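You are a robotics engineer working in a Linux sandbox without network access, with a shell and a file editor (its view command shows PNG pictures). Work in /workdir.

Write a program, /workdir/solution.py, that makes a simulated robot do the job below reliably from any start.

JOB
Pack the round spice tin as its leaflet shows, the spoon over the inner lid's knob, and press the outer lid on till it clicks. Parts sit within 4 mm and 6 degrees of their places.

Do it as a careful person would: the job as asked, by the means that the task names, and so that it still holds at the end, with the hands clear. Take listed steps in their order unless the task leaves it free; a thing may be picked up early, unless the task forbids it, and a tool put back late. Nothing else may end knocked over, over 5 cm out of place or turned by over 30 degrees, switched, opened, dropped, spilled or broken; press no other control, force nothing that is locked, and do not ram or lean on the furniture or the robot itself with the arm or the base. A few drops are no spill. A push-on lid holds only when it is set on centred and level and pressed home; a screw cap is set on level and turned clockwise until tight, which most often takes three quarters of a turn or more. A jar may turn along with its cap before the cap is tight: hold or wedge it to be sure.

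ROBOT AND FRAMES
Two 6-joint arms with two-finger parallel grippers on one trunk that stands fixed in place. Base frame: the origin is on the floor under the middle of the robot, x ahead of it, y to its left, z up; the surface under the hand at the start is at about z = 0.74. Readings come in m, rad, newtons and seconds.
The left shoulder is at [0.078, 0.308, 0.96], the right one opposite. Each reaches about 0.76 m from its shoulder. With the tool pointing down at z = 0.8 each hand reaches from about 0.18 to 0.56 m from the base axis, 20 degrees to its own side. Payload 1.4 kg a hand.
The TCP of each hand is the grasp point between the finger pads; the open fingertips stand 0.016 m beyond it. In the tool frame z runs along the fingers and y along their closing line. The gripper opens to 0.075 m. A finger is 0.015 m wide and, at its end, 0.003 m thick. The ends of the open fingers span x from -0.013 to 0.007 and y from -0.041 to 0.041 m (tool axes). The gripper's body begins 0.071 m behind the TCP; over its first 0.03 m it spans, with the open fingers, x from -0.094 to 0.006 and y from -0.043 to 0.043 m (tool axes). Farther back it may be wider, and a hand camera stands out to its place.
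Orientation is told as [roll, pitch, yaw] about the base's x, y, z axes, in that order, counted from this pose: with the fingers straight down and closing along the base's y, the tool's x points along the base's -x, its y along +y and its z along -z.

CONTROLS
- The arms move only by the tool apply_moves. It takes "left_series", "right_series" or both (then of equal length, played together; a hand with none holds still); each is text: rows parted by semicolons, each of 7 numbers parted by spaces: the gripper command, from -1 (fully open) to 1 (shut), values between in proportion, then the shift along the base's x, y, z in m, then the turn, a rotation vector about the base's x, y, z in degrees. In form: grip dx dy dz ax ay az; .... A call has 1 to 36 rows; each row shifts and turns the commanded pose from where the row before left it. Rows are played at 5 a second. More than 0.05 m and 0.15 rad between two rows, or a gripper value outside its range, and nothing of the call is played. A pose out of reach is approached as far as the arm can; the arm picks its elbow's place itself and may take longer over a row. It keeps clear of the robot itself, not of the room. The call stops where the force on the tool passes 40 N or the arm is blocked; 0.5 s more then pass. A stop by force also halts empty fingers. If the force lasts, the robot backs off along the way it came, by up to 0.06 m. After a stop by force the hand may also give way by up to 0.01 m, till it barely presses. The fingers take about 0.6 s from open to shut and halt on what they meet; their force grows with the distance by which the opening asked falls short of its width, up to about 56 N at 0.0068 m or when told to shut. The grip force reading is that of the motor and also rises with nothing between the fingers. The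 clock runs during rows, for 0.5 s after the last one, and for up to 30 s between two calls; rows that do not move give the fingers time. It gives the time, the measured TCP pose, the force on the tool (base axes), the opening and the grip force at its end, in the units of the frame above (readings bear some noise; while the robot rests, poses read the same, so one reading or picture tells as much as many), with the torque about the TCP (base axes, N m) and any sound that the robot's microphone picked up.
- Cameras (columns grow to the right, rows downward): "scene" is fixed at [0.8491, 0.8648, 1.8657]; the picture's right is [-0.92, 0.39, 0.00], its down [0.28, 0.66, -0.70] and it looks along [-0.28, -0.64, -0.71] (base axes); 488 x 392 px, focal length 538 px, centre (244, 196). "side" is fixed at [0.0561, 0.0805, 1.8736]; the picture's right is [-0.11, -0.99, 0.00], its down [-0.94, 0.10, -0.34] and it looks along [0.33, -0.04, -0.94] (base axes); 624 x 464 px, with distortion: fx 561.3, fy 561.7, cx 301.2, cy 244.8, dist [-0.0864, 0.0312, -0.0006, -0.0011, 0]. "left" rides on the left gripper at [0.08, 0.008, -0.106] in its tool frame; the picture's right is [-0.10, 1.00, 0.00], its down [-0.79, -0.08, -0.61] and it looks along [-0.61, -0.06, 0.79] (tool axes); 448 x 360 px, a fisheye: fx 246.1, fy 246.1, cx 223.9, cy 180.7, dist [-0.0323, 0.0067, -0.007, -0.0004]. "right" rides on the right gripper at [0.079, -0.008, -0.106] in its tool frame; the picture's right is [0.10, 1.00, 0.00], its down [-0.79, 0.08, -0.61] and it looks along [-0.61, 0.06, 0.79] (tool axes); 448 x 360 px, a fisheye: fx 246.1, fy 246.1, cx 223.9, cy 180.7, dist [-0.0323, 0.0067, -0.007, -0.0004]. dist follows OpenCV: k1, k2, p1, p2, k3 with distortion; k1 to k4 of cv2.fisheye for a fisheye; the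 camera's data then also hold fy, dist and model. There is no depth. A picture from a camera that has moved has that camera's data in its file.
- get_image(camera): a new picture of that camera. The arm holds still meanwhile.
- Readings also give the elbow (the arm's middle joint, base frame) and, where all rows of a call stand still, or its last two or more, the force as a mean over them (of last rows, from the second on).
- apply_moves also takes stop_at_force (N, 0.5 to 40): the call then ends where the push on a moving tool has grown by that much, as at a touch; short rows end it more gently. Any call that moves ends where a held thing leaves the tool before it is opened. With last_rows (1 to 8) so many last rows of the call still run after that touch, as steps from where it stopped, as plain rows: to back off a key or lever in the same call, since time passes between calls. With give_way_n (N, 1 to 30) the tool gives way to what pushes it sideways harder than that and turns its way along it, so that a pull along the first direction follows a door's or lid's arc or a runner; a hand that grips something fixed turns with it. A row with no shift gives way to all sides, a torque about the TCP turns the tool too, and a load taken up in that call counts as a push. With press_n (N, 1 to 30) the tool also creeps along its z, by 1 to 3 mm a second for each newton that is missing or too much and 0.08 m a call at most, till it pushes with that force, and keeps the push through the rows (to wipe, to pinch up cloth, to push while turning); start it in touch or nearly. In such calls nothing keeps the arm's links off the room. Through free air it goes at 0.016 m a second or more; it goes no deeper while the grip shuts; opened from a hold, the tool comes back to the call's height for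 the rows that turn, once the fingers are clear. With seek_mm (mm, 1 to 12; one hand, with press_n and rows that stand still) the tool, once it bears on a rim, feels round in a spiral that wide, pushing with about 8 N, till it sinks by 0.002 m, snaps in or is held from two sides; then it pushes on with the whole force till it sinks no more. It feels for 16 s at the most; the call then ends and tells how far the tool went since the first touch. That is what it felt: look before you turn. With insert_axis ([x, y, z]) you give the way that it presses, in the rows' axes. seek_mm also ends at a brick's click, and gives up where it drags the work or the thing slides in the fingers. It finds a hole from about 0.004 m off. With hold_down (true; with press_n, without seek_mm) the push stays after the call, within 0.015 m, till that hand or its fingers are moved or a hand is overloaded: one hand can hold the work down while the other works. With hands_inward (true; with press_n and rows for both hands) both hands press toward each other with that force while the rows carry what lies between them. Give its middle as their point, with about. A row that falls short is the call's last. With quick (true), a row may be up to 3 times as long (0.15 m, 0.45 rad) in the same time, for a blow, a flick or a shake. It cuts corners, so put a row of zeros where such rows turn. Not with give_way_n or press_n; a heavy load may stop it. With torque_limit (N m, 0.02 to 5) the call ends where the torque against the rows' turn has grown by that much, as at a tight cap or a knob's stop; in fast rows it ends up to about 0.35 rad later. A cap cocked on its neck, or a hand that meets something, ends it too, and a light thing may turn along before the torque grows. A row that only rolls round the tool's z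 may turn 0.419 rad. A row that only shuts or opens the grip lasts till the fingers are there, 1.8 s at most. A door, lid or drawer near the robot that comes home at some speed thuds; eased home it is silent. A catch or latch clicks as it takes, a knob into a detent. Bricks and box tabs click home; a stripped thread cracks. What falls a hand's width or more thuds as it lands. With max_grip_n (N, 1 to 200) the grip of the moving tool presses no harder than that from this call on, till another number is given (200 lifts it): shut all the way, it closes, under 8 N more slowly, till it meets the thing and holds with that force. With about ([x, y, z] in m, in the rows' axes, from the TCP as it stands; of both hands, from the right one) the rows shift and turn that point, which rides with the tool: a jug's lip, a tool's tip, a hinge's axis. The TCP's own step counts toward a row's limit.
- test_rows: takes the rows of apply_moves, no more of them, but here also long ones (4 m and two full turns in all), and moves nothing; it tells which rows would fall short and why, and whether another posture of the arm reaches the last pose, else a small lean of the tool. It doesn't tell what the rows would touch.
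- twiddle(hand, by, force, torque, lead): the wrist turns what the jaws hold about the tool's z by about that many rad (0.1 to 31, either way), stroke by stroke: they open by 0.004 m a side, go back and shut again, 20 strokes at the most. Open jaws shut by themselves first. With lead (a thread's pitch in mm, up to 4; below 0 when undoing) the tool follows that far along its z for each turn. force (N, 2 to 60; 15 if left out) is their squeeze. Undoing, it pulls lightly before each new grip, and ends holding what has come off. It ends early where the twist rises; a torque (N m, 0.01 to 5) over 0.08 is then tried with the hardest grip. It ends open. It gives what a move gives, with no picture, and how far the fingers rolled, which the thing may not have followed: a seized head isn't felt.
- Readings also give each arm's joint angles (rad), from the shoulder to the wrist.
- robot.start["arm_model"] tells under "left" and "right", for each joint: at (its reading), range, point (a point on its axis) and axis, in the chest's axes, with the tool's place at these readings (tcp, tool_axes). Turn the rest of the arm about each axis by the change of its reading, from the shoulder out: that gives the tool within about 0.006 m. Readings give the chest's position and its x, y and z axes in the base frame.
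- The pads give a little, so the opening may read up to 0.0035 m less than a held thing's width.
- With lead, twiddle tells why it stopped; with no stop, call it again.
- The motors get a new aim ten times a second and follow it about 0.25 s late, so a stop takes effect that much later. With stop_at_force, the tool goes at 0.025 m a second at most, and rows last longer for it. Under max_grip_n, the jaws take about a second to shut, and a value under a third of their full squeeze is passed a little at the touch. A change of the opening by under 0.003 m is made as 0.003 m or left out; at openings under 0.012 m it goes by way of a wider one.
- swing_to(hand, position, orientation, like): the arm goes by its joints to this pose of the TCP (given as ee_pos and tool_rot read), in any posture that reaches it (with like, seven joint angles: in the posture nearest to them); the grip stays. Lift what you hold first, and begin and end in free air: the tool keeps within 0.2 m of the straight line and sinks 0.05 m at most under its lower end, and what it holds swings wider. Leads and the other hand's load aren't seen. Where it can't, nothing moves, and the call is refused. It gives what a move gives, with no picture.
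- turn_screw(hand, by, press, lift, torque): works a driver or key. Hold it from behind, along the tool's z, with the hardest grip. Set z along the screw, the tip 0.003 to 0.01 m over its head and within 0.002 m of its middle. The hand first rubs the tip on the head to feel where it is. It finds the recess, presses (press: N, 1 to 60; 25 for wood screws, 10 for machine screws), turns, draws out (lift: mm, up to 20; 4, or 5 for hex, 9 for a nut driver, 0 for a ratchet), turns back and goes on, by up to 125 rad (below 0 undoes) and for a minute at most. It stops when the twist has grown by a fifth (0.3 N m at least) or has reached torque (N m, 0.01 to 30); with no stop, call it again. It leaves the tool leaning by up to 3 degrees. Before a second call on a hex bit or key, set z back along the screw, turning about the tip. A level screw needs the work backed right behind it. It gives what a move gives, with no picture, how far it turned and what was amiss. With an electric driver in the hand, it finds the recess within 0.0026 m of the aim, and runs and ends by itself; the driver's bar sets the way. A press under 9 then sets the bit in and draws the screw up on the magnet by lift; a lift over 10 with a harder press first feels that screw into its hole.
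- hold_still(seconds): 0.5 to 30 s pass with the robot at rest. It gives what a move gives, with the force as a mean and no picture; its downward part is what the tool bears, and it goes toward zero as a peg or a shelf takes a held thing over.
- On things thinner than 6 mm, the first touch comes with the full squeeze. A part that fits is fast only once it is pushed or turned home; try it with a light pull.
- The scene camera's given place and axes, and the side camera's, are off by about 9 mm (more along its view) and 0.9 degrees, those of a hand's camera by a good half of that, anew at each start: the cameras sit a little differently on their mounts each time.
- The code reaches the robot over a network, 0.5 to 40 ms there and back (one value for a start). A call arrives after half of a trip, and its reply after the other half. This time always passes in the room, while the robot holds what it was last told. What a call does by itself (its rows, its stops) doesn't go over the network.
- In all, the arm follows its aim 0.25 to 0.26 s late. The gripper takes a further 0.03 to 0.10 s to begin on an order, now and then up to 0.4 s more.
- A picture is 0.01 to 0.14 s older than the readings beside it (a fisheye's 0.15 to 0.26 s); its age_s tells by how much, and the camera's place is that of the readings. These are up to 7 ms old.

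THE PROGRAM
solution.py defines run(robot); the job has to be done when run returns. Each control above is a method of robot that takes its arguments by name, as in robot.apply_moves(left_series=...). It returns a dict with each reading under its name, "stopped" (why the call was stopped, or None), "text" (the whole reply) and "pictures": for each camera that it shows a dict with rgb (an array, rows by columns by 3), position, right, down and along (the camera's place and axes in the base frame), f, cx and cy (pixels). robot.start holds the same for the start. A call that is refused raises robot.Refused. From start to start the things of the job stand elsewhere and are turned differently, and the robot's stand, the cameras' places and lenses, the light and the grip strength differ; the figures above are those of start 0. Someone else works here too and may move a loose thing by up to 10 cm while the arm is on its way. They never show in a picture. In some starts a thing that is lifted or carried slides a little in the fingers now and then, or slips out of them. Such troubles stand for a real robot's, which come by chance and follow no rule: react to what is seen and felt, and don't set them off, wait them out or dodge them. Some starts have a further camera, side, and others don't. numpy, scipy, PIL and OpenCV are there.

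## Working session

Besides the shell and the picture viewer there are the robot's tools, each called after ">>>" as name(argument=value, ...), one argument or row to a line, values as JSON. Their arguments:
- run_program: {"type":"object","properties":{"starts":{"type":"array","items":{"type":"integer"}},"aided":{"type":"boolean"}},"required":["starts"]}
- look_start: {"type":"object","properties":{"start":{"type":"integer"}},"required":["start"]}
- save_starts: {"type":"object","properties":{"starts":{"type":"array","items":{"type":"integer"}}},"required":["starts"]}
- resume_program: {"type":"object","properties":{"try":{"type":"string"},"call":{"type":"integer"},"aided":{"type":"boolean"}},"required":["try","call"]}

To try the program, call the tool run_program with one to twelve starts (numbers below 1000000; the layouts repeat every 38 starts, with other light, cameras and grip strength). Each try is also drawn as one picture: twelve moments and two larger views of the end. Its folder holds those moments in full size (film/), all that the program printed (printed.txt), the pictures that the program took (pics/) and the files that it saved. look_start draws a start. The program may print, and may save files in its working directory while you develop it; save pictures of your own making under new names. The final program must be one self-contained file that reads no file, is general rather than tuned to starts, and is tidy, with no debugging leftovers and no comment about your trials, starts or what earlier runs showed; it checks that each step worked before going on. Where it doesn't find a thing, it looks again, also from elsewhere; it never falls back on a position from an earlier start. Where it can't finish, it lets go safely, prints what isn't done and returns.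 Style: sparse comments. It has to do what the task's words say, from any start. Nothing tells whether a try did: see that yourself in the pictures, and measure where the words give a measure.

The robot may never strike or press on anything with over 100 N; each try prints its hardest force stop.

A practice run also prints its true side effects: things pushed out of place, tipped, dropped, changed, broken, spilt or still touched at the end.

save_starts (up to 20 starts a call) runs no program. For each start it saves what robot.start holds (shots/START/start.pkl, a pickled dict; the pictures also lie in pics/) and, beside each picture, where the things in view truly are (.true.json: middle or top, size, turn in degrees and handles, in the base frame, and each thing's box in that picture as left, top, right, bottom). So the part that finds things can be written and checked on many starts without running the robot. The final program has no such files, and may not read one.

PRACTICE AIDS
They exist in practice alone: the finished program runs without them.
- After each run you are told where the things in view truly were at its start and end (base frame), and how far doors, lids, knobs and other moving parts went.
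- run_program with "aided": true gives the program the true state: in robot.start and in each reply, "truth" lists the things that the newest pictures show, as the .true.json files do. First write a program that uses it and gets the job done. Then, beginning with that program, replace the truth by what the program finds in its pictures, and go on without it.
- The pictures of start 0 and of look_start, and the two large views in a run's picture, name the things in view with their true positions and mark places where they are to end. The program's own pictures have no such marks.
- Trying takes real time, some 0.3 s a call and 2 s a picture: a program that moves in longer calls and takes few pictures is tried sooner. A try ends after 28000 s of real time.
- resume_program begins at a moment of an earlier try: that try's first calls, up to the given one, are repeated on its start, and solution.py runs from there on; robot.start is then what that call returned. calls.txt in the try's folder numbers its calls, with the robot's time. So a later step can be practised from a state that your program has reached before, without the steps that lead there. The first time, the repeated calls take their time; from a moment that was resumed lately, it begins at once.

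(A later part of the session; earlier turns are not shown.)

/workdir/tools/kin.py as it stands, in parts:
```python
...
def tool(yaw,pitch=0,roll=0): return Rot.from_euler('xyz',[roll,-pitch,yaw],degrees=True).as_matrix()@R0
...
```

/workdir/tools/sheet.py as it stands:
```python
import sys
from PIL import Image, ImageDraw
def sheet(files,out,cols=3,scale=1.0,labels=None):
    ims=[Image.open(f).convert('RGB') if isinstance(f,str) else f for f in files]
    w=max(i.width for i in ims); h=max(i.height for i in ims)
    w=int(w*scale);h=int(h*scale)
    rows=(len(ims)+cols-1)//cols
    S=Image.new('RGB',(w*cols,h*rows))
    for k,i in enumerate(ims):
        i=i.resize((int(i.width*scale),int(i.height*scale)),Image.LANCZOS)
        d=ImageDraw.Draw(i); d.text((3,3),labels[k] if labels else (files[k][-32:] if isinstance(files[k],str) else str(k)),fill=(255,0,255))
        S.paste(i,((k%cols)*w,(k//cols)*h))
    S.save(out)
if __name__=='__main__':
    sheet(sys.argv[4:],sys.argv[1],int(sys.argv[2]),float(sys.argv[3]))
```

View /workdir/view/a.png

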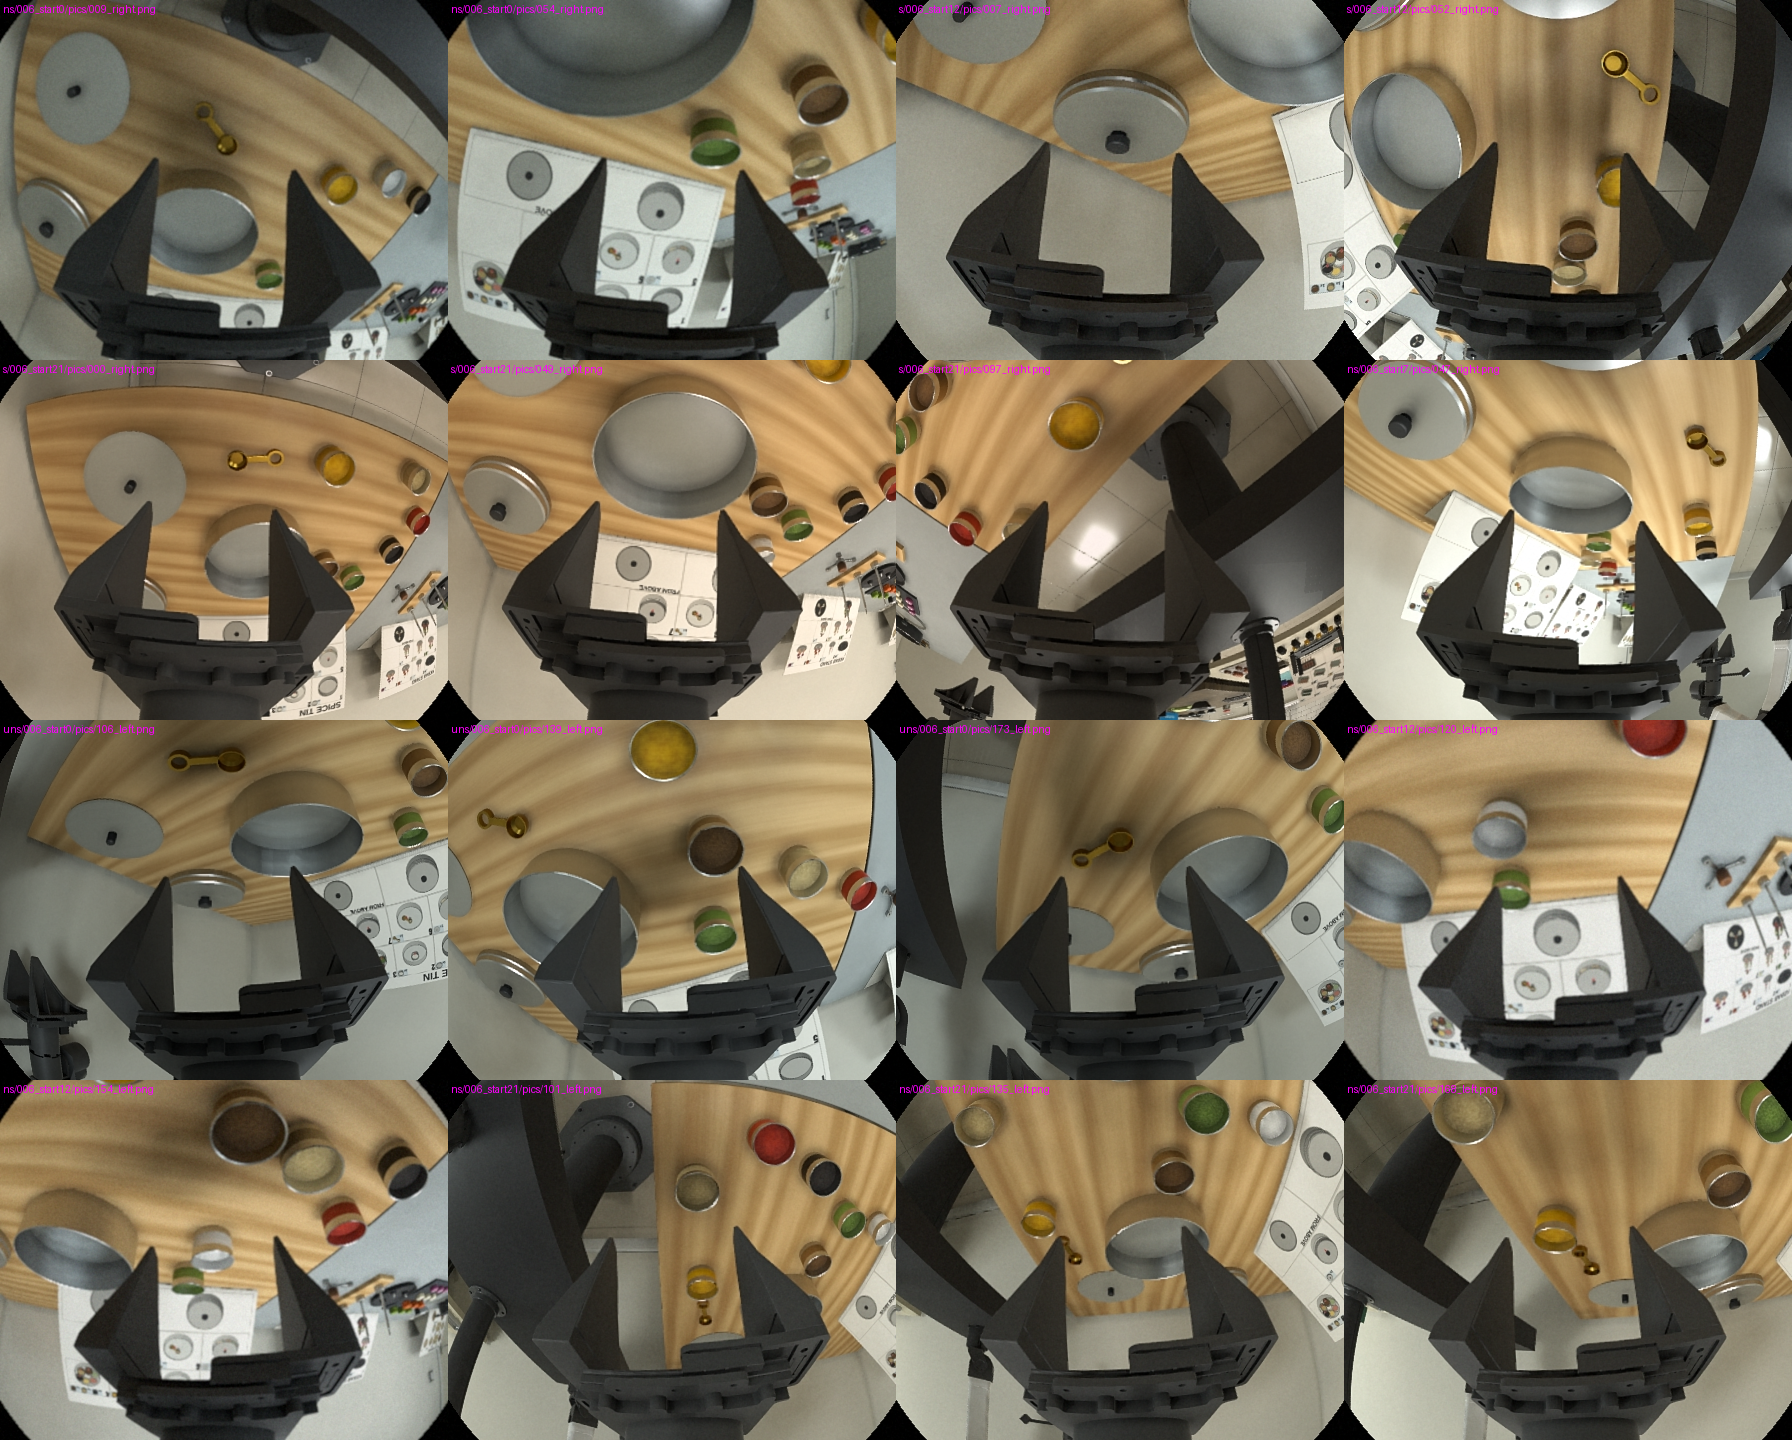

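```bash
cd /workdir; mkdir -p src; cat > src/00_head.py <<'E'
"""Pack the round spice tin: seven cups, the inner lid, the spoon and the outer lid."""
import itertools

import cv2
import numpy as np
from scipy.optimize import linear_sum_assignment
from scipy.spatial.transform import Rotation

TABLE = 0.74
UP = np.array([0.0, 0.0, 1.0])
DOWN_POSE = np.diag([-1.0, 1.0, -1.0])
SIDE = {"right": 1.0, "left": -1.0}
OPEN = 0.075

E
cat > src/10_geometry.py <<'E'

# ---------------------------------------------------------------- geometry

def rx(a):
    c, s = np.cos(a), np.sin(a)
    return np.array([[1, 0, 0], [0, c, -s], [0, s, c]])


def ry(a):
    c, s = np.cos(a), np.sin(a)
    return np.array([[c, 0, s], [0, 1, 0], [-s, 0, c]])


def rz(a):
    c, s = np.cos(a), np.sin(a)
    return np.array([[c, -s, 0], [s, c, 0], [0, 0, 1]])


def turn(vector):
    return cv2.Rodrigues(np.asarray(vector, float))[0]


def turn_vector(R):
    return Rotation.from_matrix(R).as_rotvec()


def norm(v):
    return float(np.linalg.norm(v))


def unit(v):
    return v / (np.linalg.norm(v, axis=-1, keepdims=True) + 1e-12)


def wrap(a):
    return (a + np.pi) % (2 * np.pi) - np.pi


def along(angle):
    return np.array([np.cos(angle), np.sin(angle)])


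def bearing(v):
    return float(np.arctan2(v[1], v[0]))


def at(xy, z):
    return np.array([xy[0], xy[1], z])


def circle(radius, z, n):
    a = (np.arange(n) + 0.5) * 2 * np.pi / n
    return np.stack([radius * np.cos(a), radius * np.sin(a), np.full(n, z)], 1)


def tool_axes(heading, pitch=0.0):
    """Fingers down, then leant by pitch so that they point toward the heading."""
    return rz(heading) @ ry(-pitch) @ DOWN_POSE


class Pose:
    def __init__(self, p, R=np.eye(3)):
        self.p, self.R = np.array(p, float), np.array(R, float)

    def __matmul__(self, other):
        return Pose(self.out(other.p), self.R @ other.R)

    def inv(self):
        return Pose(-self.R.T @ self.p, self.R.T)

    def out(self, points):
        return points @ self.R.T + self.p

    def into(self, points):
        return (points - self.p) @ self.R

    def moved(self, shift, rotation=(0, 0, 0)):
        return Pose(self.p + shift, turn(rotation) @ self.R)


# ---------------------------------------------------------------- arm model

JOINT_LOW = np.array([-2.583, -1.5359, 0.0349, -1.5359, 0.0349, -2.0595])
JOINT_HIGH = np.array([3.019, 2.0595, 3.0543, 1.5359, 3.1067, 2.0595])
UPPER_ARM, FOREARM, WRIST = 0.264, np.array([-0.06, 0.0, 0.245]), 0.074
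HAND = np.array([0.044, 0.0, 0.1662])


def shoulder(hand):
    return np.array([0.06, -0.3 * SIDE[hand], 0.96])


def chain(hand, q):
    """The tool's pose, and a point on each joint's axis with that axis."""
    s = SIDE[hand]
    p, R = shoulder(hand), rz(s * q[0])
    points, axes = [p], [s * UP]
    for angle, link in zip(q[1:4], ([0.02, 0, 0], [0, 0, UPPER_ARM], FOREARM)):
        p = p + R @ link
        R = R @ ry(angle)
        points.append(p)
        axes.append(R[:, 1])
    p = p + WRIST * R[:, 2]
    R = R @ rx(s * (q[4] - np.pi / 2))
    points += [p, p]
    axes += [s * R[:, 0], s * R[:, 2]]
    R = R @ rz(s * q[5])
    return Pose(p + R @ HAND, R), np.array(points), np.array(axes)


def forward(hand, q):
    return chain(hand, q)[0]


def inverse(hand, pose):
    s = SIDE[hand]
    w = pose.p - pose.R @ HAND - shoulder(hand)
    swing = bearing(w)
    M = rz(-swing) @ pose.R
    slope, lean = np.arctan2(M[0, 2], M[2, 2]) % (2 * np.pi), -np.arcsin(M[1, 2])
    roll = bearing((rx(-lean) @ ry(-slope) @ M)[:, 0])
    u, v = norm(w[:2]) - 0.02 - WRIST * np.sin(slope), w[2] - WRIST * np.cos(slope)
    length = norm(FOREARM)
    c = (u * u + v * v - UPPER_ARM ** 2 - length ** 2) / (2 * UPPER_ARM * length)
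    if abs(c) > 1:
        return None
    bend = np.arccos(c)
    q2 = np.arctan2(u, v) - np.arctan2(length * np.sin(bend), UPPER_ARM + length * c)
    q3 = bend + np.arctan2(-FOREARM[0], FOREARM[2])
    return np.array([s * swing, q2, q3, slope - q2 - q3, np.pi / 2 + s * lean, s * roll])

E
cat > src/20_picture.py <<'E'

# ---------------------------------------------------------------- pictures

# One finger in the tool frame, y counted from its inner face: outer edge, end, inner edge.
FINGER_OUTLINE = np.array([
    [4.9, 15.7, -24], [5.4, 11.7, -16], [5.8, 8.0, -8], [6.3, 6.2, 0], [7.3, 2.6, 16], [7.3, 0, 16],
    [-3.5, 0, 16], [-11.2, 0, 8], [-17.7, 0, 0], [-23.0, 0, -8]]) / 1000
FINGER_TIP_HULL = np.vstack([FINGER_OUTLINE, [[5, 0, -24], [-34, 0, -24]] / np.array(1000)])
FINGER_ROOT_HULL = np.array([
    [5, 16, -24], [5, 0, -24], [-34, 0, -24], [6, 36, -58], [6, 0, -72], [6, 36, -72],
    [-94, 0, -60], [-94, 20, -72]]) / 1000
BODY_HULL = np.array([[x, y, z] for x in (-94, 8) for y in (-50, 0, 50) for z in (-60, -105)]) / 1000


def camera_mount(hand):
    s = SIDE[hand]
    look = unit(np.array([-0.6094, 0.06 * s, 0.7906]))
    right = np.array([0.0979 * s, 0.9952, 0.0])
    right = unit(right - look * (look @ right))
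    return Pose([0.0795, -0.0079 * s, -0.107], np.stack([right, np.cross(look, right), look], 1))


def colour_features(rgb):
    """Brightness, warmth and greenness, all as logarithms so that shade changes only the first."""
    r, g, b = np.moveaxis(np.log(rgb + 14.0), -1, 0)
    return np.stack([(r + g + b) / 3, r - b, 2 * g - r - b], -1).astype(np.float32)


def sample(image, uv, border=cv2.BORDER_REPLICATE):
    uv = uv.astype(np.float32)
    flat = uv if uv.ndim == 3 else uv.reshape(1, -1, 2)
    out = cv2.remap(image, flat, None, cv2.INTER_LINEAR, borderMode=border)
    return out.reshape(uv.shape[:-1] + image.shape[2:])


class Picture:
    def __init__(self, data):
        self.rgb = np.asarray(data["rgb"], np.float32)
        self.features = colour_features(cv2.GaussianBlur(self.rgb, (0, 0), 0.7))
        self.pose = Pose(data["position"], np.stack([data["right"], data["down"], data["along"]], 1))
        self.f = np.array([data["f"], data.get("fy", data["f"])])
        self.centre = np.array([data["cx"], data["cy"]])
        self.model, self.dist = data.get("model"), data.get("dist")
        self.free = np.zeros(self.rgb.shape[:2], np.uint8)
        self.free[2:-2, 2:-2] = 1
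        if self.model == "fisheye":
            v, u = np.indices(self.free.shape)
            self.free[np.hypot(u - self.centre[0], v - self.centre[1]) > 0.97 * self.f[0]] = 0

    def pixels(self, C):
        """Picture coordinates of points given in the camera's frame."""
        if self.model == "fisheye":
            r = np.hypot(C[..., 0], C[..., 1]) + 1e-12
            t = np.minimum(np.arctan2(r, C[..., 2]), 1.4)
            s, k = t * t, self.dist
            plane = C[..., :2] * (t * (1 + s * (k[0] + s * (k[1] + s * (k[2] + s * k[3])))) / r)[..., None]
        else:
            plane = C[..., :2] / np.maximum(C[..., 2:], 1e-3)
            if self.dist is not None:
                k1, k2, p1, p2, k3 = self.dist
                x, y = plane[..., 0], plane[..., 1]
                s = np.minimum(x * x + y * y, 1.0)
                k = 1 + s * (k1 + s * (k2 + s * k3))
                plane = np.stack([x * k + 2 * p1 * x * y + p2 * (s + 2 * x * x),
                                  y * k + 2 * p2 * x * y + p1 * (s + 2 * y * y)], -1)
        return plane * self.f + self.centre

    def project(self, points):
        return self.pixels(self.pose.into(points))

    def shows(self, uv, free=None):
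        return sample(self.free if free is None else free, np.clip(uv, -9, 9999), cv2.BORDER_CONSTANT) > 0

    def cover(self, free, C, margin):
        """Blank out in a mask what the convex body with the corners C (camera frame) hides."""
        if C[:, 2].min() < 0.005:
            return
        C = np.concatenate([C * k + C[:, None] * (1 - k) for k in (0.25, 0.5)]).reshape(-1, 3) if len(C) < 20 else C
        hull = cv2.convexHull(np.round(self.pixels(C)).astype(np.int32))
        cv2.fillConvexPoly(free, hull, 0)
        if margin:
            cv2.polylines(free, [hull], True, 0, 2 * margin + 1)

    def cover_gripper(self, mount, width):
        self.cover(self.free, mount.into(BODY_HULL), 3)
        for side, hull in itertools.product((-1, 1), (FINGER_TIP_HULL, FINGER_ROOT_HULL)):
            self.cover(self.free, mount.into((hull + [0, width / 2, 0]) * [1, side, 1]), 3)


class Outline:
    """Points of an edge in a body's frame, with its direction there and the way out of the body.

    rim is the width of a band inside the edge whose other side shows as well; contrast is the
    change of the colour features outward across the edge, or None where it can be any.
    """

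    def __init__(self, points, tangents, outward, rim=0.0, contrast=None):
        self.points, self.tangents, self.outward = points, tangents, outward
        self.rim, self.contrast = rim, contrast


def round_outline(radius, z, n, rim=0.0, contrast=None, centre=(0, 0, 0)):
    outward = circle(1.0, 0.0, n)
    return Outline(circle(radius, z, n) + centre, np.cross(UP, outward), outward, rim, contrast)


def edge_profiles(picture, outline, pose, reach, free):
    """Edge strength along the outline's normals in the picture; pose is the body's in the camera frame."""
    C = pose.out(outline.points)
    uv = picture.pixels(C)
    tangent = unit(picture.pixels(C + 1e-4 * outline.tangents @ pose.R.T) - uv)
    normal = tangent[:, ::-1] * [1, -1]
    width = ((picture.pixels(C + 1e-4 * outline.outward @ pose.R.T) - uv) * normal).sum(1) / 1e-4
    normal *= np.where(width < 0, -1, 1)[:, None]
    steps = np.arange(-reach, reach + 0.1, 0.5)
    line = uv[:, None] + steps[:, None] * normal[:, None]

    def strength(line):
        change = sum(sample(picture.features, line + (k * tangent + 0.6 * normal)[:, None])
                     - sample(picture.features, line + (k * tangent - 0.6 * normal)[:, None]) for k in (-1, 1)) / 2.4
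        if outline.contrast is None:
            return np.linalg.norm(change, axis=-1)
        return np.maximum(change @ np.array(outline.contrast, np.float32), 0)

    power = strength(line)
    if outline.rim:
        power += strength(line - (normal * np.abs(width)[:, None] * outline.rim)[:, None])
    seen = picture.shows(uv, free) & (C[:, 2] > 0.01)
    return uv, normal, steps, power * picture.shows(line, free) * seen[:, None], seen


class Fit:
    """Least squares fit of outlines to the edges in pictures.

    parts: (picture, outline, mask) for each; poses(x) gives each body's pose in its camera's frame.
    """

    def __init__(self, parts, poses, spread, reaches=(6, 4, 3, 2, 2), start=None):
        spread = np.asarray(spread, float)
        self.x = np.zeros(len(spread)) if start is None else np.array(start, float)
        for reach in reaches:
            here = poses(self.x)
            nudged = [poses(self.x + step) for step in np.diag(spread * 1e-3)]
            rows = [self.measure(part, here[i], [p[i] for p in nudged], reach) for i, part in enumerate(parts)]
            J, offset, weight = (np.concatenate([row[k] for row in rows]) for k in range(3))
            step = np.zeros(len(spread))
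            for scale in (reach, reach / 2, reach / 4, reach / 4):
                w = weight / (1 + ((offset - J @ step) / scale) ** 2) ** 2
                H = J.T @ (w[:, None] * J) + np.eye(len(spread))
                step = np.linalg.solve(H, J.T @ (w * offset) - self.x / spread)
            self.x = self.x + step * spread
        self.covariance = np.linalg.inv(H) * np.outer(spread, spread)
        good = [(np.abs(o - j @ step) < 0.9) & (w > 0.25 * len(w) ** -0.5 * 5) for j, o, w, _ in rows]
        self.seen = np.array([row[3].mean() for row in rows])
        self.found = np.array([g.mean() for g in good])
        self.match = self.found / np.maximum(self.seen, 0.05)

    @staticmethod
    def measure(part, pose, nudged, reach):
        picture, outline, free = part
        uv, normal, steps, power, seen = edge_profiles(picture, outline, pose, reach + 1, free)
        peak = np.zeros_like(power)
        peak[:, 1:-1] = power[:, 1:-1] * (power[:, 1:-1] > power[:, :-2]) * (power[:, 1:-1] >= power[:, 2:])
        k = np.clip((peak * np.exp(-(steps / reach) ** 2)).argmax(1), 1, len(steps) - 2)
        i = np.arange(len(k))
        before, top, after = power[i, k - 1], power[i, k], power[i, k + 1]
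        offset = steps[k] + 0.25 * np.clip((after - before) / (2 * top - before - after + 1e-9), -1, 1)
        # The points of one edge share their errors, so more of them count for less.
        weight = peak[i, k] ** 2 / (peak[i, k] ** 2 + 0.05 ** 2) * (before * after > 0) * 5 * len(k) ** -0.5
        J = [((picture.pixels(p.out(outline.points)) - uv) * normal).sum(1) * 1e3 for p in nudged]
        return np.array(J).T, offset, weight, seen


def finger_outline(side, width):
    pieces = []
    for a, b in zip(FINGER_OUTLINE[:-1], FINGER_OUTLINE[1:]):
        out = [0, 0, 1] if a[2] == b[2] else [0, 1, 0] if b[2] > a[2] else [0, -1, 0]
        if a[2] != b[2] or a[1] != b[1]:
            n = max(2, int(norm(b - a) / 0.002))
            pieces += [(a + (b - a) * (k + 0.5) / n + [0, width / 2, 0], unit(b - a), out) for k in range(n)]
    return Outline(*(np.array(pieces) * [1, side, 1]).transpose(1, 0, 2), contrast=(1, 0, 0))


def calibrate_mount(hand, pictures, width):
    """The camera's true pose in the tool frame, from the outline of the open fingers."""
    nominal = camera_mount(hand)
    parts = [(p, finger_outline(side, width), None) for p in pictures for side in (-1, 1)]

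    def poses(x):
        return [nominal.moved(x[:3], x[3:]).inv()] * len(parts)

    def votes(shift):
        total = 0.0
        for (picture, outline, _), pose in zip(parts[:4], poses(np.r_[shift, 0, 0, 0])):
            total += np.minimum(edge_profiles(picture, outline, pose, 2, None)[3].max(1), 0.2).sum()
        return total

    grid = np.arange(-0.012, 0.0121, 0.002)
    shifts = [nominal.R @ [u, v, w] for u in grid for v in grid for w in (-0.007, 0, 0.007)]
    start = np.r_[max(shifts, key=votes), 0, 0, 0]
    fit = Fit(parts, poses, [0.005] * 3 + [0.003] * 3, (5, 4, 3, 2, 2, 2), start)
    return nominal.moved(fit.x[:3], fit.x[3:]), float(np.median(fit.match))

E
cat > tools/lib.py <<'E'
import glob,pickle,json,sys,time,os
for _f in sorted(glob.glob('/workdir/src/[0-8]*.py')): exec(compile(open(_f).read(),_f,'exec'))
np.set_printoptions(precision=4,suppress=True,linewidth=200)
sys.path.insert(0,'/workdir/tools')
from sheet import sheet
from PIL import Image
def read_pose(r,h): return Pose(r[h+'_ee_pos'],Rotation.from_euler('xyz',r[h+'_tool_rot']).as_matrix()@DOWN_POSE)
def start(s): return pickle.load(open(f'/workdir/shots/{s}/start.pkl','rb'))
def truth(s):
    T={}
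    for f in glob.glob(f'/workdir/shots/{s}/pics/*.true.json'):
        for t in json.load(open(f))['things']: T[t['name']]=t
    return T
def canvas(pic,k=2,mask=False):
    im=pic.rgb.copy()
    if mask: im[pic.free==0]=im[pic.free==0]*.6+[0,0,90]
    return cv2.resize(im.astype(np.uint8),None,fx=k,fy=k,interpolation=cv2.INTER_CUBIC)
def dots(im,uv,k=2,col=(255,0,255)):
    for u,v in (uv+.5)*k-.5:
        if 0<=u<im.shape[1]-1 and 0<=v<im.shape[0]-1: im[int(round(v)),int(round(u))]=col; im[int(v):int(v)+2,int(u):int(u)+2]=col
E
cat > tools/t_mount.py <<'E'
from lib import *
ims=[];X=[]
for s in range(38):
    st=start(s)
    for h in SIDE:
        p=Picture(st['pictures'][h]); t=time.time(); m,ok=calibrate_mount(h,[p],0.075); n=camera_mount(h)
        X.append(np.r_[(m.p-n.p)*[1,SIDE[h],1],turn_vector(m.R@n.R.T),ok])
        if ok<.85 or s<2:
            print(s,h,X[-1][:6]*1000,ok,time.time()-t)
            p.cover_gripper(m,.075); im=canvas(p,1,True)
            for sd in(-1,1): dots(im,p.pixels(m.into(finger_outline(sd,.075).points)),1)
            ims.append(Image.fromarray(im))
X=np.array(X); print(X.mean(0)*1000,X.std(0)*1000)
sheet(ims[:8],'/workdir/view/a.png',4,1)
E
cd tools; python3 t_mount.py
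```

```text
0 right [ 1.2296 -0.3961 12.4579 -0.4098  0.5311  0.2128] 0.9722222222222222 0.21697235107421875
0 left [ 2.4326  3.0432 -2.3397  0.7935  0.0148 -0.2757] 1.0 0.22105860710144043
1 right [-3.2335 -4.9382  2.3679 -0.0019  0.3277  0.2598] 1.0 0.2168292999267578
1 left [ 0.1994  4.1848 -1.2504  0.3955  0.3701  0.0393] 1.0 0.21688389778137207
23 right [ 4.5739  0.3157 -1.2961 -0.8745  0.0055  0.4628] 0.8055555555555556 0.22283625602722168
36 right [-0.2485 -0.2181 12.1296 -0.6036  0.6451  0.3346] 0.7916666666666667 0.21957063674926758
[  0.5273  -0.0041   2.2029  -0.061    0.204    0.0057 967.8363] [ 4.2131  3.5945  4.9724  0.7412  0.231   0.5175 44.3925]
```

View /workdir/view/a.png

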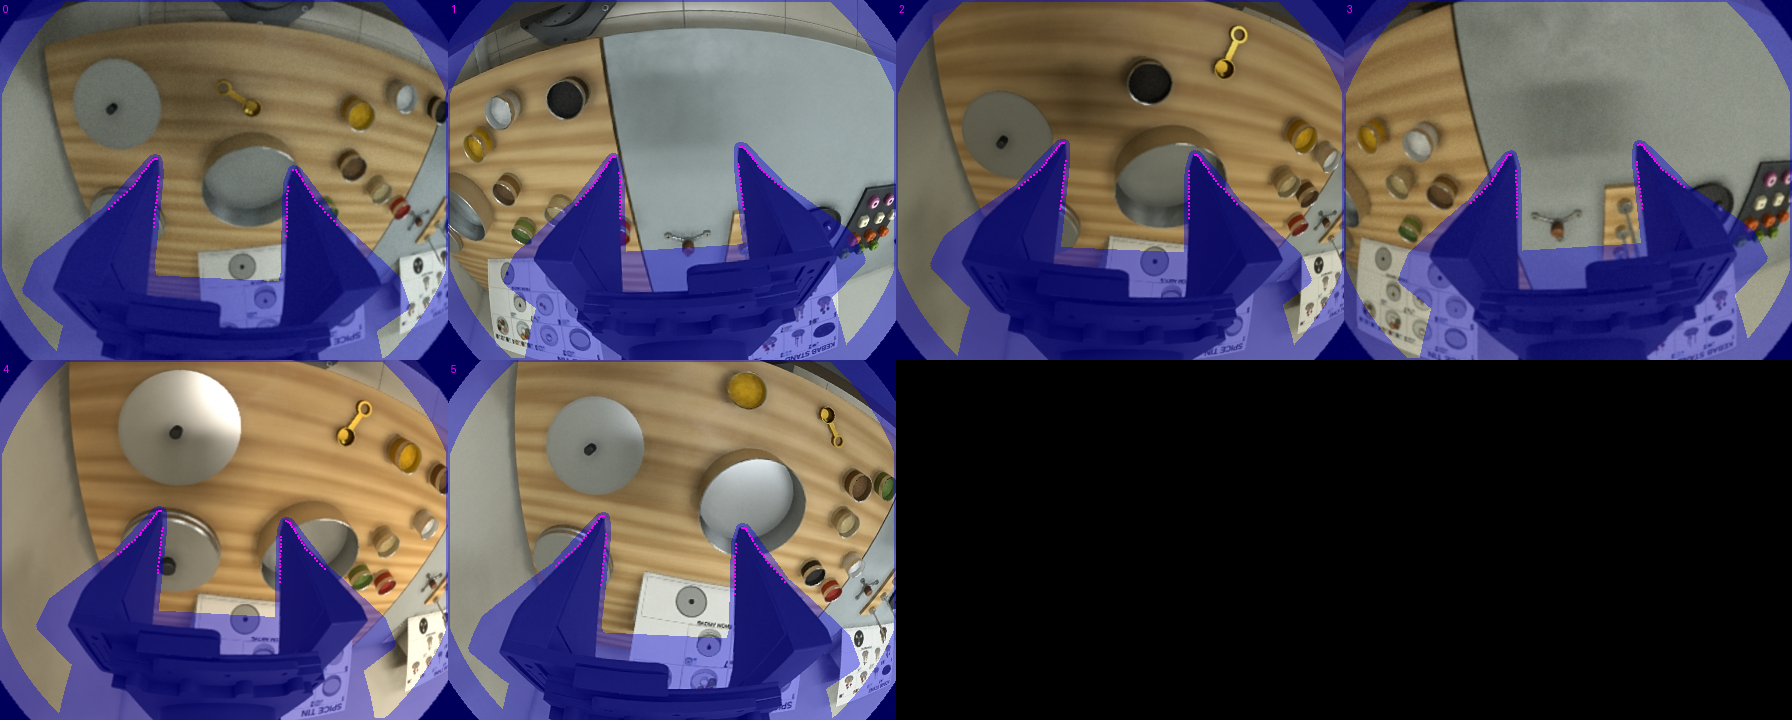

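```bash
cd /workdir; python3 - <<'E'
p='src/20_picture.py'; s=open(p).read()
s=s.replace('''    [5, 16, -24], [5, 0, -24], [-34, 0, -24], [6, 36, -58], [6, 0, -72], [6, 36, -72],
    [-94, 0, -60], [-94, 20, -72]]) / 1000''','''    [5, 16, -24], [5, 0, -24], [-34, 0, -24], [5, 27, -52], [5, 0, -66], [5, 27, -64],
    [-90, 0, -60], [-90, 20, -66]]) / 1000''').replace("for z in (-60, -105)","for z in (-67, -100)")
s=s.replace('''def colour_features(rgb):
    """Brightness, warmth and greenness, all as logarithms so that shade changes only the first."""
    r, g, b = np.moveaxis(np.log(rgb + 14.0), -1, 0)
    return np.stack([(r + g + b) / 3, r - b, 2 * g - r - b], -1).astype(np.float32)
''','''# Brightness, warmth and greenness from log colours, so that shade changes only the first.
FEATURES = np.array([[1 / 3, 1, -1], [1 / 3, 0, 2], [1 / 3, -1, -1]], np.float32)
''')
s=s.replace('''        self.features = colour_features(cv2.GaussianBlur(self.rgb, (0, 0), 0.7))
''','''        self.smooth = cv2.GaussianBlur(self.rgb, (0, 0), 0.7)
        self.level = cv2.GaussianBlur(self.rgb, (0, 0), 3.0) + 14
''')
s=s.replace('''        change = sum(sample(picture.features, line + (k * tangent + 0.6 * normal)[:, None])
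                     - sample(picture.features, line + (k * tangent - 0.6 * normal)[:, None]) for k in (-1, 1)) / 2.4
''','''        change = sum(sample(picture.smooth, line + (k * tangent + 0.6 * normal)[:, None])
                     - sample(picture.smooth, line + (k * tangent - 0.6 * normal)[:, None]) for k in (-1, 1))
        change = (change / 2.4 / sample(picture.level, line)) @ FEATURES
''')
open(p,'w').write(s)
E
cd tools; python3 t_mount.py | tail -1
cat > t_true.py <<'E'
from lib import *
CUPS='salt turmeric chilli fenugreek cumin coriander pepper'.split()
def outlines(T):
    o=[]
    for n,t in T.items():
        c=at(t['centre'],0)
        if n.endswith(' cup'): o.append((n,round_outline(.028,.782,48,.0015,None,c)))
        if n=='round spice tin': o.append((n,round_outline(.090,.796,140,.0015,None,c)))
        if n=='flat inner lid': o.append((n,round_outline(.086,.742,120,0,(0,1,0),c)))
    return o
def solve(run):
    L=pickle.load(open(f'/workdir/runs/{run}/log.pkl','rb')); T={t['name']:t for t in L[0][2]['truth']}; shots=[]
    for n,k,r in L:
        if 'left_ee_pos' in r: last=r
        if n=='apply_moves': qc=k.get('qc')
        for t in r.get('truth',[]): T[t['name']]=t
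        if n=='get_image' and k['camera'] in SIDE: shots.append((k['camera'],Picture(r['pictures'][k['camera']]),last,dict(T),qc))
    out=[]
    for h in SIDE:
        S=[s for s in shots if s[0]==h]
        if not S: continue
        m,ok=calibrate_mount(h,[s[1] for s in S[:12:2]],.075); print(run,h,(m.p-camera_mount(h).p)*1000,ok)
        for _,p,r,T,qc in S:
            p.cover_gripper(m,.075); tool=read_pose(r,h); O=outlines(T)
            def cam(x): return tool.moved(x[:3],x[3:])@m
            parts=[(p,o,None) for n,o in O if p.shows(p.pixels(cam(np.zeros(6)).into(o.points))).mean()>.3]
            names=[n for n,o in O if any(o is q[1] for q in parts)]
            if len(parts)<2: continue
            G=np.stack([cv2.Sobel(p.smooth,cv2.CV_32F,*d)/8/p.level@FEATURES for d in((1,0),(0,1))],-1)
            tens=np.stack([(G[...,0]**2).sum(2),(G[...,0]*G[...,1]).sum(2),(G[...,1]**2).sum(2)],-1); tens=cv2.GaussianBlur(tens,(0,0),1.5); tens=tens/(tens[...,[0]]+tens[...,[2]]+.04**2)*p.free[...,None]
            P=np.vstack([q[1].points[::3] for q in parts]); Tn=np.vstack([q[1].tangents[::3] for q in parts])
            c0=cam(np.zeros(6)); t=unit(p.pixels(c0.into(P+Tn*1e-4))-p.pixels(c0.into(P))); W=np.stack([t[:,1]**2-t[:,0]**2,-4*t[:,0]*t[:,1],t[:,0]**2-t[:,1]**2],1)
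            g=np.radians(np.arange(-7,7.1,1.)); cand=np.array([np.r_[0,0,0,a,b,c] for a in g for b in g for c in g[1:-1:2]])
            Rs=Rotation.from_rotvec(cand[:,3:]).as_matrix(); best=[]
            for dz in (0,-.008):
                C=m.into(np.einsum('nij,pi->npj',Rs@tool.R,P-tool.p-[0,0,dz])); sc=(sample(tens,p.pixels(C))*W).sum((1,2))
                best+=[cand[i]+[0,0,dz,0,0,0] for i in np.argsort(-sc)[:3]]
            F=[Fit(parts,lambda x:[cam(x).inv()]*len(parts),[.01]*3+[.06]*3,(8,6,4,3,2,2),b) for b in best]
            f=max(F,key=lambda f:f.found.sum())
            out.append(dict(run=run,h=h,x=f.x,cov=f.covariance,match=f.match,seen=f.seen,names=names,tool=tool,q=np.delete(r[h+'_joint angles'],2),qc=qc,mount=m,cam=cam(f.x),pic=p,T=T))
    return out
if __name__=='__main__':
    out=sum([solve(r) for r in sys.argv[1:]],[]); pickle.dump(out,open('/tmp/true_%s.pkl'%sys.argv[1],'wb'))
E
(python3 t_true.py 006_start0 006_start7 & python3 t_true.py 006_start12 006_start21; wait)
python3 - <<'E'
from lib import *
D=sum([pickle.load(open(f,'rb')) for f in sorted(glob.glob('/tmp/true_*.pkl'))],[])
for d in D[:76:2]: print(d['h'],d['q'].round(2),(d['x'][:3]*1000).round(1),np.degrees(d['x'][3:]).round(1),(np.sqrt(np.diag(d['cov']))*1000).round(1),d['match'].round(1))
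E
```

```text
[  0.5219  -0.0081   1.6434  -0.1134   0.1255   0.0302 970.7602] [ 4.2127  3.5942  5.026   0.7546  0.2443  0.5464 46.48  ]
006_start0 right [ 1.1308 -0.5109 12.4315] 1.0
006_start0 left [ 2.4892 -2.9849 -3.0413] 1.0
006_start7 right [ 1.5207 -5.5345  2.4787] 0.9861111111111112
006_start7 left [-0.3238 -4.4878  3.6029] 1.0
006_start12 right [-2.2205  4.7038  0.145 ] 1.0
006_start12 left [ 8.1677  8.0267 -1.382 ] 1.0
006_start21 right [ 0.6443  7.5224 -6.5944] 1.0
006_start21 left [ 3.5222 -0.6884 -4.3474] 1.0
right [ 0.59  0.11  1.78  1.25  1.43 -0.91] [-4.  -3.7  8.9] [-2.4  1.1 -4.4] [1.2 1.1 1.9 5.4 5.  3.4] [0.8 1.  0.3 0.5 0.5]
right [0.41 0.02 2.06 0.71 1.63 0.37] [-2.1 -0.8  3.9] [ 0.7  1.4 -3.3] [0.8 0.6 0.6 2.1 3.2 1.9] [0.9 0.4 0.6 0.7 0.6 0.7 0.9]
right [ 0.55  0.5   1.53  0.7   1.49 -0.26] [-5.9 -2.6  2.5] [ 0.5  1.2 -3.1] [0.6 0.5 0.5 2.8 2.9 2.2] [0.9 0.8 0.2 0.6 0.4 0.5]
right [0.82 1.05 0.66 1.23 1.95 1.2 ] [ 0.9 -4.6  3.5] [ 0.4 -0.1 -3.2] [0.4 0.4 0.4 2.  3.4 2.3] [0.9 0.3 0.6 0.6 0.7]
right [0.5  0.17 1.77 1.09 1.56 0.04] [-4.3 -4.9  1.3] [-0.3  0.4 -4.2] [0.8 0.9 0.7 2.7 2.9 2.2] [0.8 0.8 0.5 0.5 0.5 1. ]
right [0.22 0.18 1.89 1.1  1.56 1.01] [ 4.7 -5.6  4.3] [ 0.3  1.3 -3.8] [0.8 1.1 0.8 4.5 5.3 2.8] [0.8 1. ]
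right [-0.01 -0.02  2.26  0.86  1.27 -1.18] [-3.4 -2.3  0.6] [ 0.   1.9 -3.1] [0.7 0.6 0.7 1.5 4.5 1.7] [0.7 0.  0.5 0.7 0.7 0.7 0.7 1. ]
right [0.88 0.69 1.17 1.36 1.53 0.37] [ 3.5 -7.5  3.3] [-1.  -0.5 -3.3] [0.6 0.9 0.7 2.9 2.8 2.1] [0.9 0.9 0.  0.6 0.6 0.8 0.6]
right [ 0.71  0.69  1.12  1.33  1.58 -1.11] [-5.6 -7.5  7.4] [-1.2 -0.2 -4.3] [0.7 0.7 0.9 4.5 3.8 1.9] [0.9 0.9 0.2 0.5 0.7 0.4]
right [ 0.26  0.18  1.88  0.92  1.14 -1.16] [-4.4 -5.1  6. ] [-1.3  2.9 -2.8] [0.9 0.6 1.  2.3 3.3 2.7] [0.9 0.6 0.4 0.8 0.  0.5 0.7 0.5]
right [ 0.54  0.82  1.12  0.74  1.52 -0.06] [-5.3 -2.3  2.4] [ 0.4  1.8 -3.7] [0.8 0.4 0.4 1.4 4.8 2.5] [1.  0.6 0.5 0.6 0.8]
right [0.58 0.53 1.5  0.96 1.54 0.15] [-0.  -1.2  4.6] [-1.6  1.6 -3.7] [0.5 0.6 0.7 3.7 3.  2.2] [0.9 1.  0.3 0.5 0.8 0.8]
right [ 0.34  0.6   1.4   1.05  1.5  -1.31] [-5.1 -2.2  3.3] [-0.3  0.7 -3.6] [1.  0.3 0.8 2.7 6.1 2.2] [0.8 0.  0.7 0.6 0.6 0.9]
right [ 0.55  0.72  1.27  0.75  1.3  -0.48] [-6.6 -4.5  3.5] [-0.3  1.9 -3.4] [0.6 0.5 0.4 1.6 2.1 2.3] [1.  0.7 0.3 0.5 0.5 0.6 0.7 0.6]
right [0.4  0.36 1.51 1.12 2.02 1.13] [ 3.1 -3.4  1.9] [ 0.8 -0.1 -3.5] [ 2.4  1.4  0.8  6.4 10.5  4.5] [0.9 1. ]
right [ 0.05  0.57  1.32  1.17  1.44 -0.76] [-5.9 -1.6  5.6] [-0.3  0.9 -3.8] [1.2 0.6 1.6 4.5 6.3 1.9] [0.6 0.8 0.1 0.6 0.7 1. ]
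right [ 0.13  0.64  1.24  1.12  1.58 -0.03] [-3.3  2.7  2.6] [ 0.3  0.4 -3.8] [1.5 0.7 1.7 5.6 8.1 5.4] [0.9 0.6 0.3]
right [0.35 0.51 1.35 1.15 1.91 1.28] [-0.8 -3.2  2.9] [ 0.7 -0.5 -3.3] [1.5 0.9 0.6 4.6 7.2 3. ] [1. 1.]
right [ 0.88  0.35  1.8   0.59  1.48 -0.15] [-4.6 -4.   2.9] [-1.9  1.  -4.5] [0.6 0.9 0.6 3.2 2.7 2.9] [0.5 0.9 0.5 0.6 0.6 0.3 0.5]
left [0.94 0.69 1.1  1.15 1.68 0.58] [-1.1  2.   1.9] [ 0.5 -1.5  2.5] [0.6 0.8 0.6 2.2 3.4 1.7] [0.5 0.5 0.6 0.7 0.8 1. ]
left [ 0.42  0.23  1.71  1.13  1.4  -0.98] [-4.2  0.1  2.2] [ 1.1 -1.8  2.2] [0.9 0.4 0.8 2.  4.1 1.9] [0.8 1.  0.6 0.6 0.7 0.7 1. ]
left [1.   0.49 1.54 0.55 1.74 0.39] [-1.6  1.5  1.7] [-0.1 -0.6  1.9] [0.8 0.9 0.7 2.8 3.7 2.9] [0.9 0.7 1. ]
left [ 0.74  0.79  1.    1.35  1.73 -0.96] [-0.9 -0.1  5.7] [-0.4 -1.3  1.8] [1.  1.4 0.6 9.  5.7 1.8] [0.7 1.  0.4 0.6 0.4]
left [ 0.34  0.19  1.71  1.09  1.53 -0.68] [-2.2 -0.7  2.8] [ 0.6 -1.3  1.6] [1.4 0.8 0.9 2.9 6.2 3.3] [0.6 1.  0.4 0.5 0.9 0.7 0.9]
left [ 0.21  0.57  1.41  1.03  1.5  -0.85] [-5.  -1.4  5.2] [ 1.1 -1.5  2. ] [0.7 0.4 0.5 1.7 3.1 1.9] [0.9 0.5 0.6 0.8 0.7 1. ]
left [0.92 0.58 1.46 1.01 1.73 0.77] [0.6 1.7 0.7] [ 0.4 -2.3  2. ] [0.4 0.6 0.4 1.7 2.3 1.8] [0.8 0.9 0.5 0.5 0.9 0.9 1. ]
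left [ 0.52  0.45  1.71  1.    1.4  -1.26] [-1.2  3.7  2.7] [ 1.4 -1.2  2.7] [0.6 0.5 0.3 4.2 3.9 2. ] [0.8 0.9 0.5 0.5 0.5 1. ]
left [ 0.4   0.62  1.25  0.96  1.39 -0.49] [-3.2 -2.1  6.8] [ 1.3 -0.1  2.4] [0.7 0.4 0.5 1.8 3.6 1.6] [0.9 0.5 0.6 0.7 0.8 0.9]
left [0.57 0.81 1.09 1.24 1.57 0.36] [ 2.6 -0.7  2.6] [ 1.3 -1.2  2. ] [0.5 0.4 0.6 2.1 4.7 1.4] [0.9 0.3 0.6 0.7 0.5 0.6 0.8]
left [ 0.56  0.81  0.96  1.21  1.44 -0.6 ] [-1.9 -2.3  7.5] [ 1.9 -0.5  2.3] [0.7 0.4 0.6 2.8 3.8 1.6] [0.9 0.9 0.3 0.8 1. ]
left [ 0.24  0.39  1.72  0.54  1.27 -0.44] [-2.7  1.9  2.4] [ 0.3 -0.4  2.4] [0.6 0.3 0.4 1.3 2.7 1.7] [0.8 0.8 0.7 0.6 0.4 0.7 0.9]
left [0.73 0.56 1.41 1.14 1.56 1.25] [ 3.2 -0.6  2.2] [ 1.  -1.6  2.2] [0.5 0.6 0.5 2.3 2.7 1.7] [0.9 1.  0.1 0.6 0.7 1.  0.6 0.6]
left [ 0.19  0.62  1.22  1.28  1.48 -0.09] [ 0.4 -4.   6.9] [ 1.7 -0.7  1.6] [1.  0.6 0.6 2.1 4.4 1.8] [0.9 0.4 0.5 0.9 0.6 0.8 0.9]
left [ 0.75  0.55  1.34  1.23  1.37 -1.23] [3.4 1.3 4.5] [ 1.8 -0.6  1.9] [0.8 0.4 0.5 2.1 3.6 1.7] [1.  0.9 0.7 1. ]
left [0.82 0.63 1.43 1.13 1.47 1.12] [ 2.4 -0.7 -0.5] [ 1.6 -2.   2. ] [0.6 0.8 0.4 2.5 4.8 1.7] [0.5 1.  0.9 0.7 1. ]
left [ 0.68  0.42  1.62  0.9   1.52 -0.43] [-1.7 -3.7  5.5] [ 0.9 -0.5  1.9] [0.7 0.6 0.8 2.9 5.2 2.1] [1.  0.8 0.8 0.8 0.7]
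left [ 0.95  0.63  1.39  0.86  1.55 -0.14] [ 1.3 -1.2  1.9] [ 0.6 -1.3  2.4] [0.7 1.  1.  3.8 4.1 3.9] [0.9 0.7 0.9 1. ]
left [ 0.76  0.9   0.9   0.93  1.27 -0.62] [-5.3  0.   1.3] [ 1.5 -0.1  2.4] [0.7 0.7 0.7 4.6 5.  2.8] [0.9 1. ]
```

```bash
cd /workdir/tools; cat > t_show.py <<'E'
from lib import *
from t_true import outlines
D=sum([pickle.load(open(f,'rb')) for f in sorted(glob.glob('/tmp/true_*.pkl'))],[])
ims=[];k=6
rng=np.random.default_rng(1)
for name in 'salt turmeric chilli fenugreek cumin coriander pepper'.split():
    c=[]
    for d in D:
        if name+' cup' in d['names'] and d['seen'][d['names'].index(name+' cup')]>.9:
            P=at(d['T'][name+' cup']['centre'],.782); c.append((norm(P-d['cam'].p),d,P))
    c.sort(key=lambda a:a[0])
    for dist,d,P in c[:12:3]:
        p=d['pic']; im=canvas(p,k); dots(im,p.pixels(d['cam'].into(circle(.028,0,24)+P)),k); u,v=(p.pixels(d['cam'].into(P))*k).astype(int)
        ims.append(Image.fromarray(im).crop((u-240,v-240,u+240,v+240)).resize((270,270),Image.LANCZOS))
sheet([ims[j*4+i] for i in range(4) for j in range(7)],'/workdir/view/a.png',7,1)
E
python3 t_show.py
```

```text
(no output)
```

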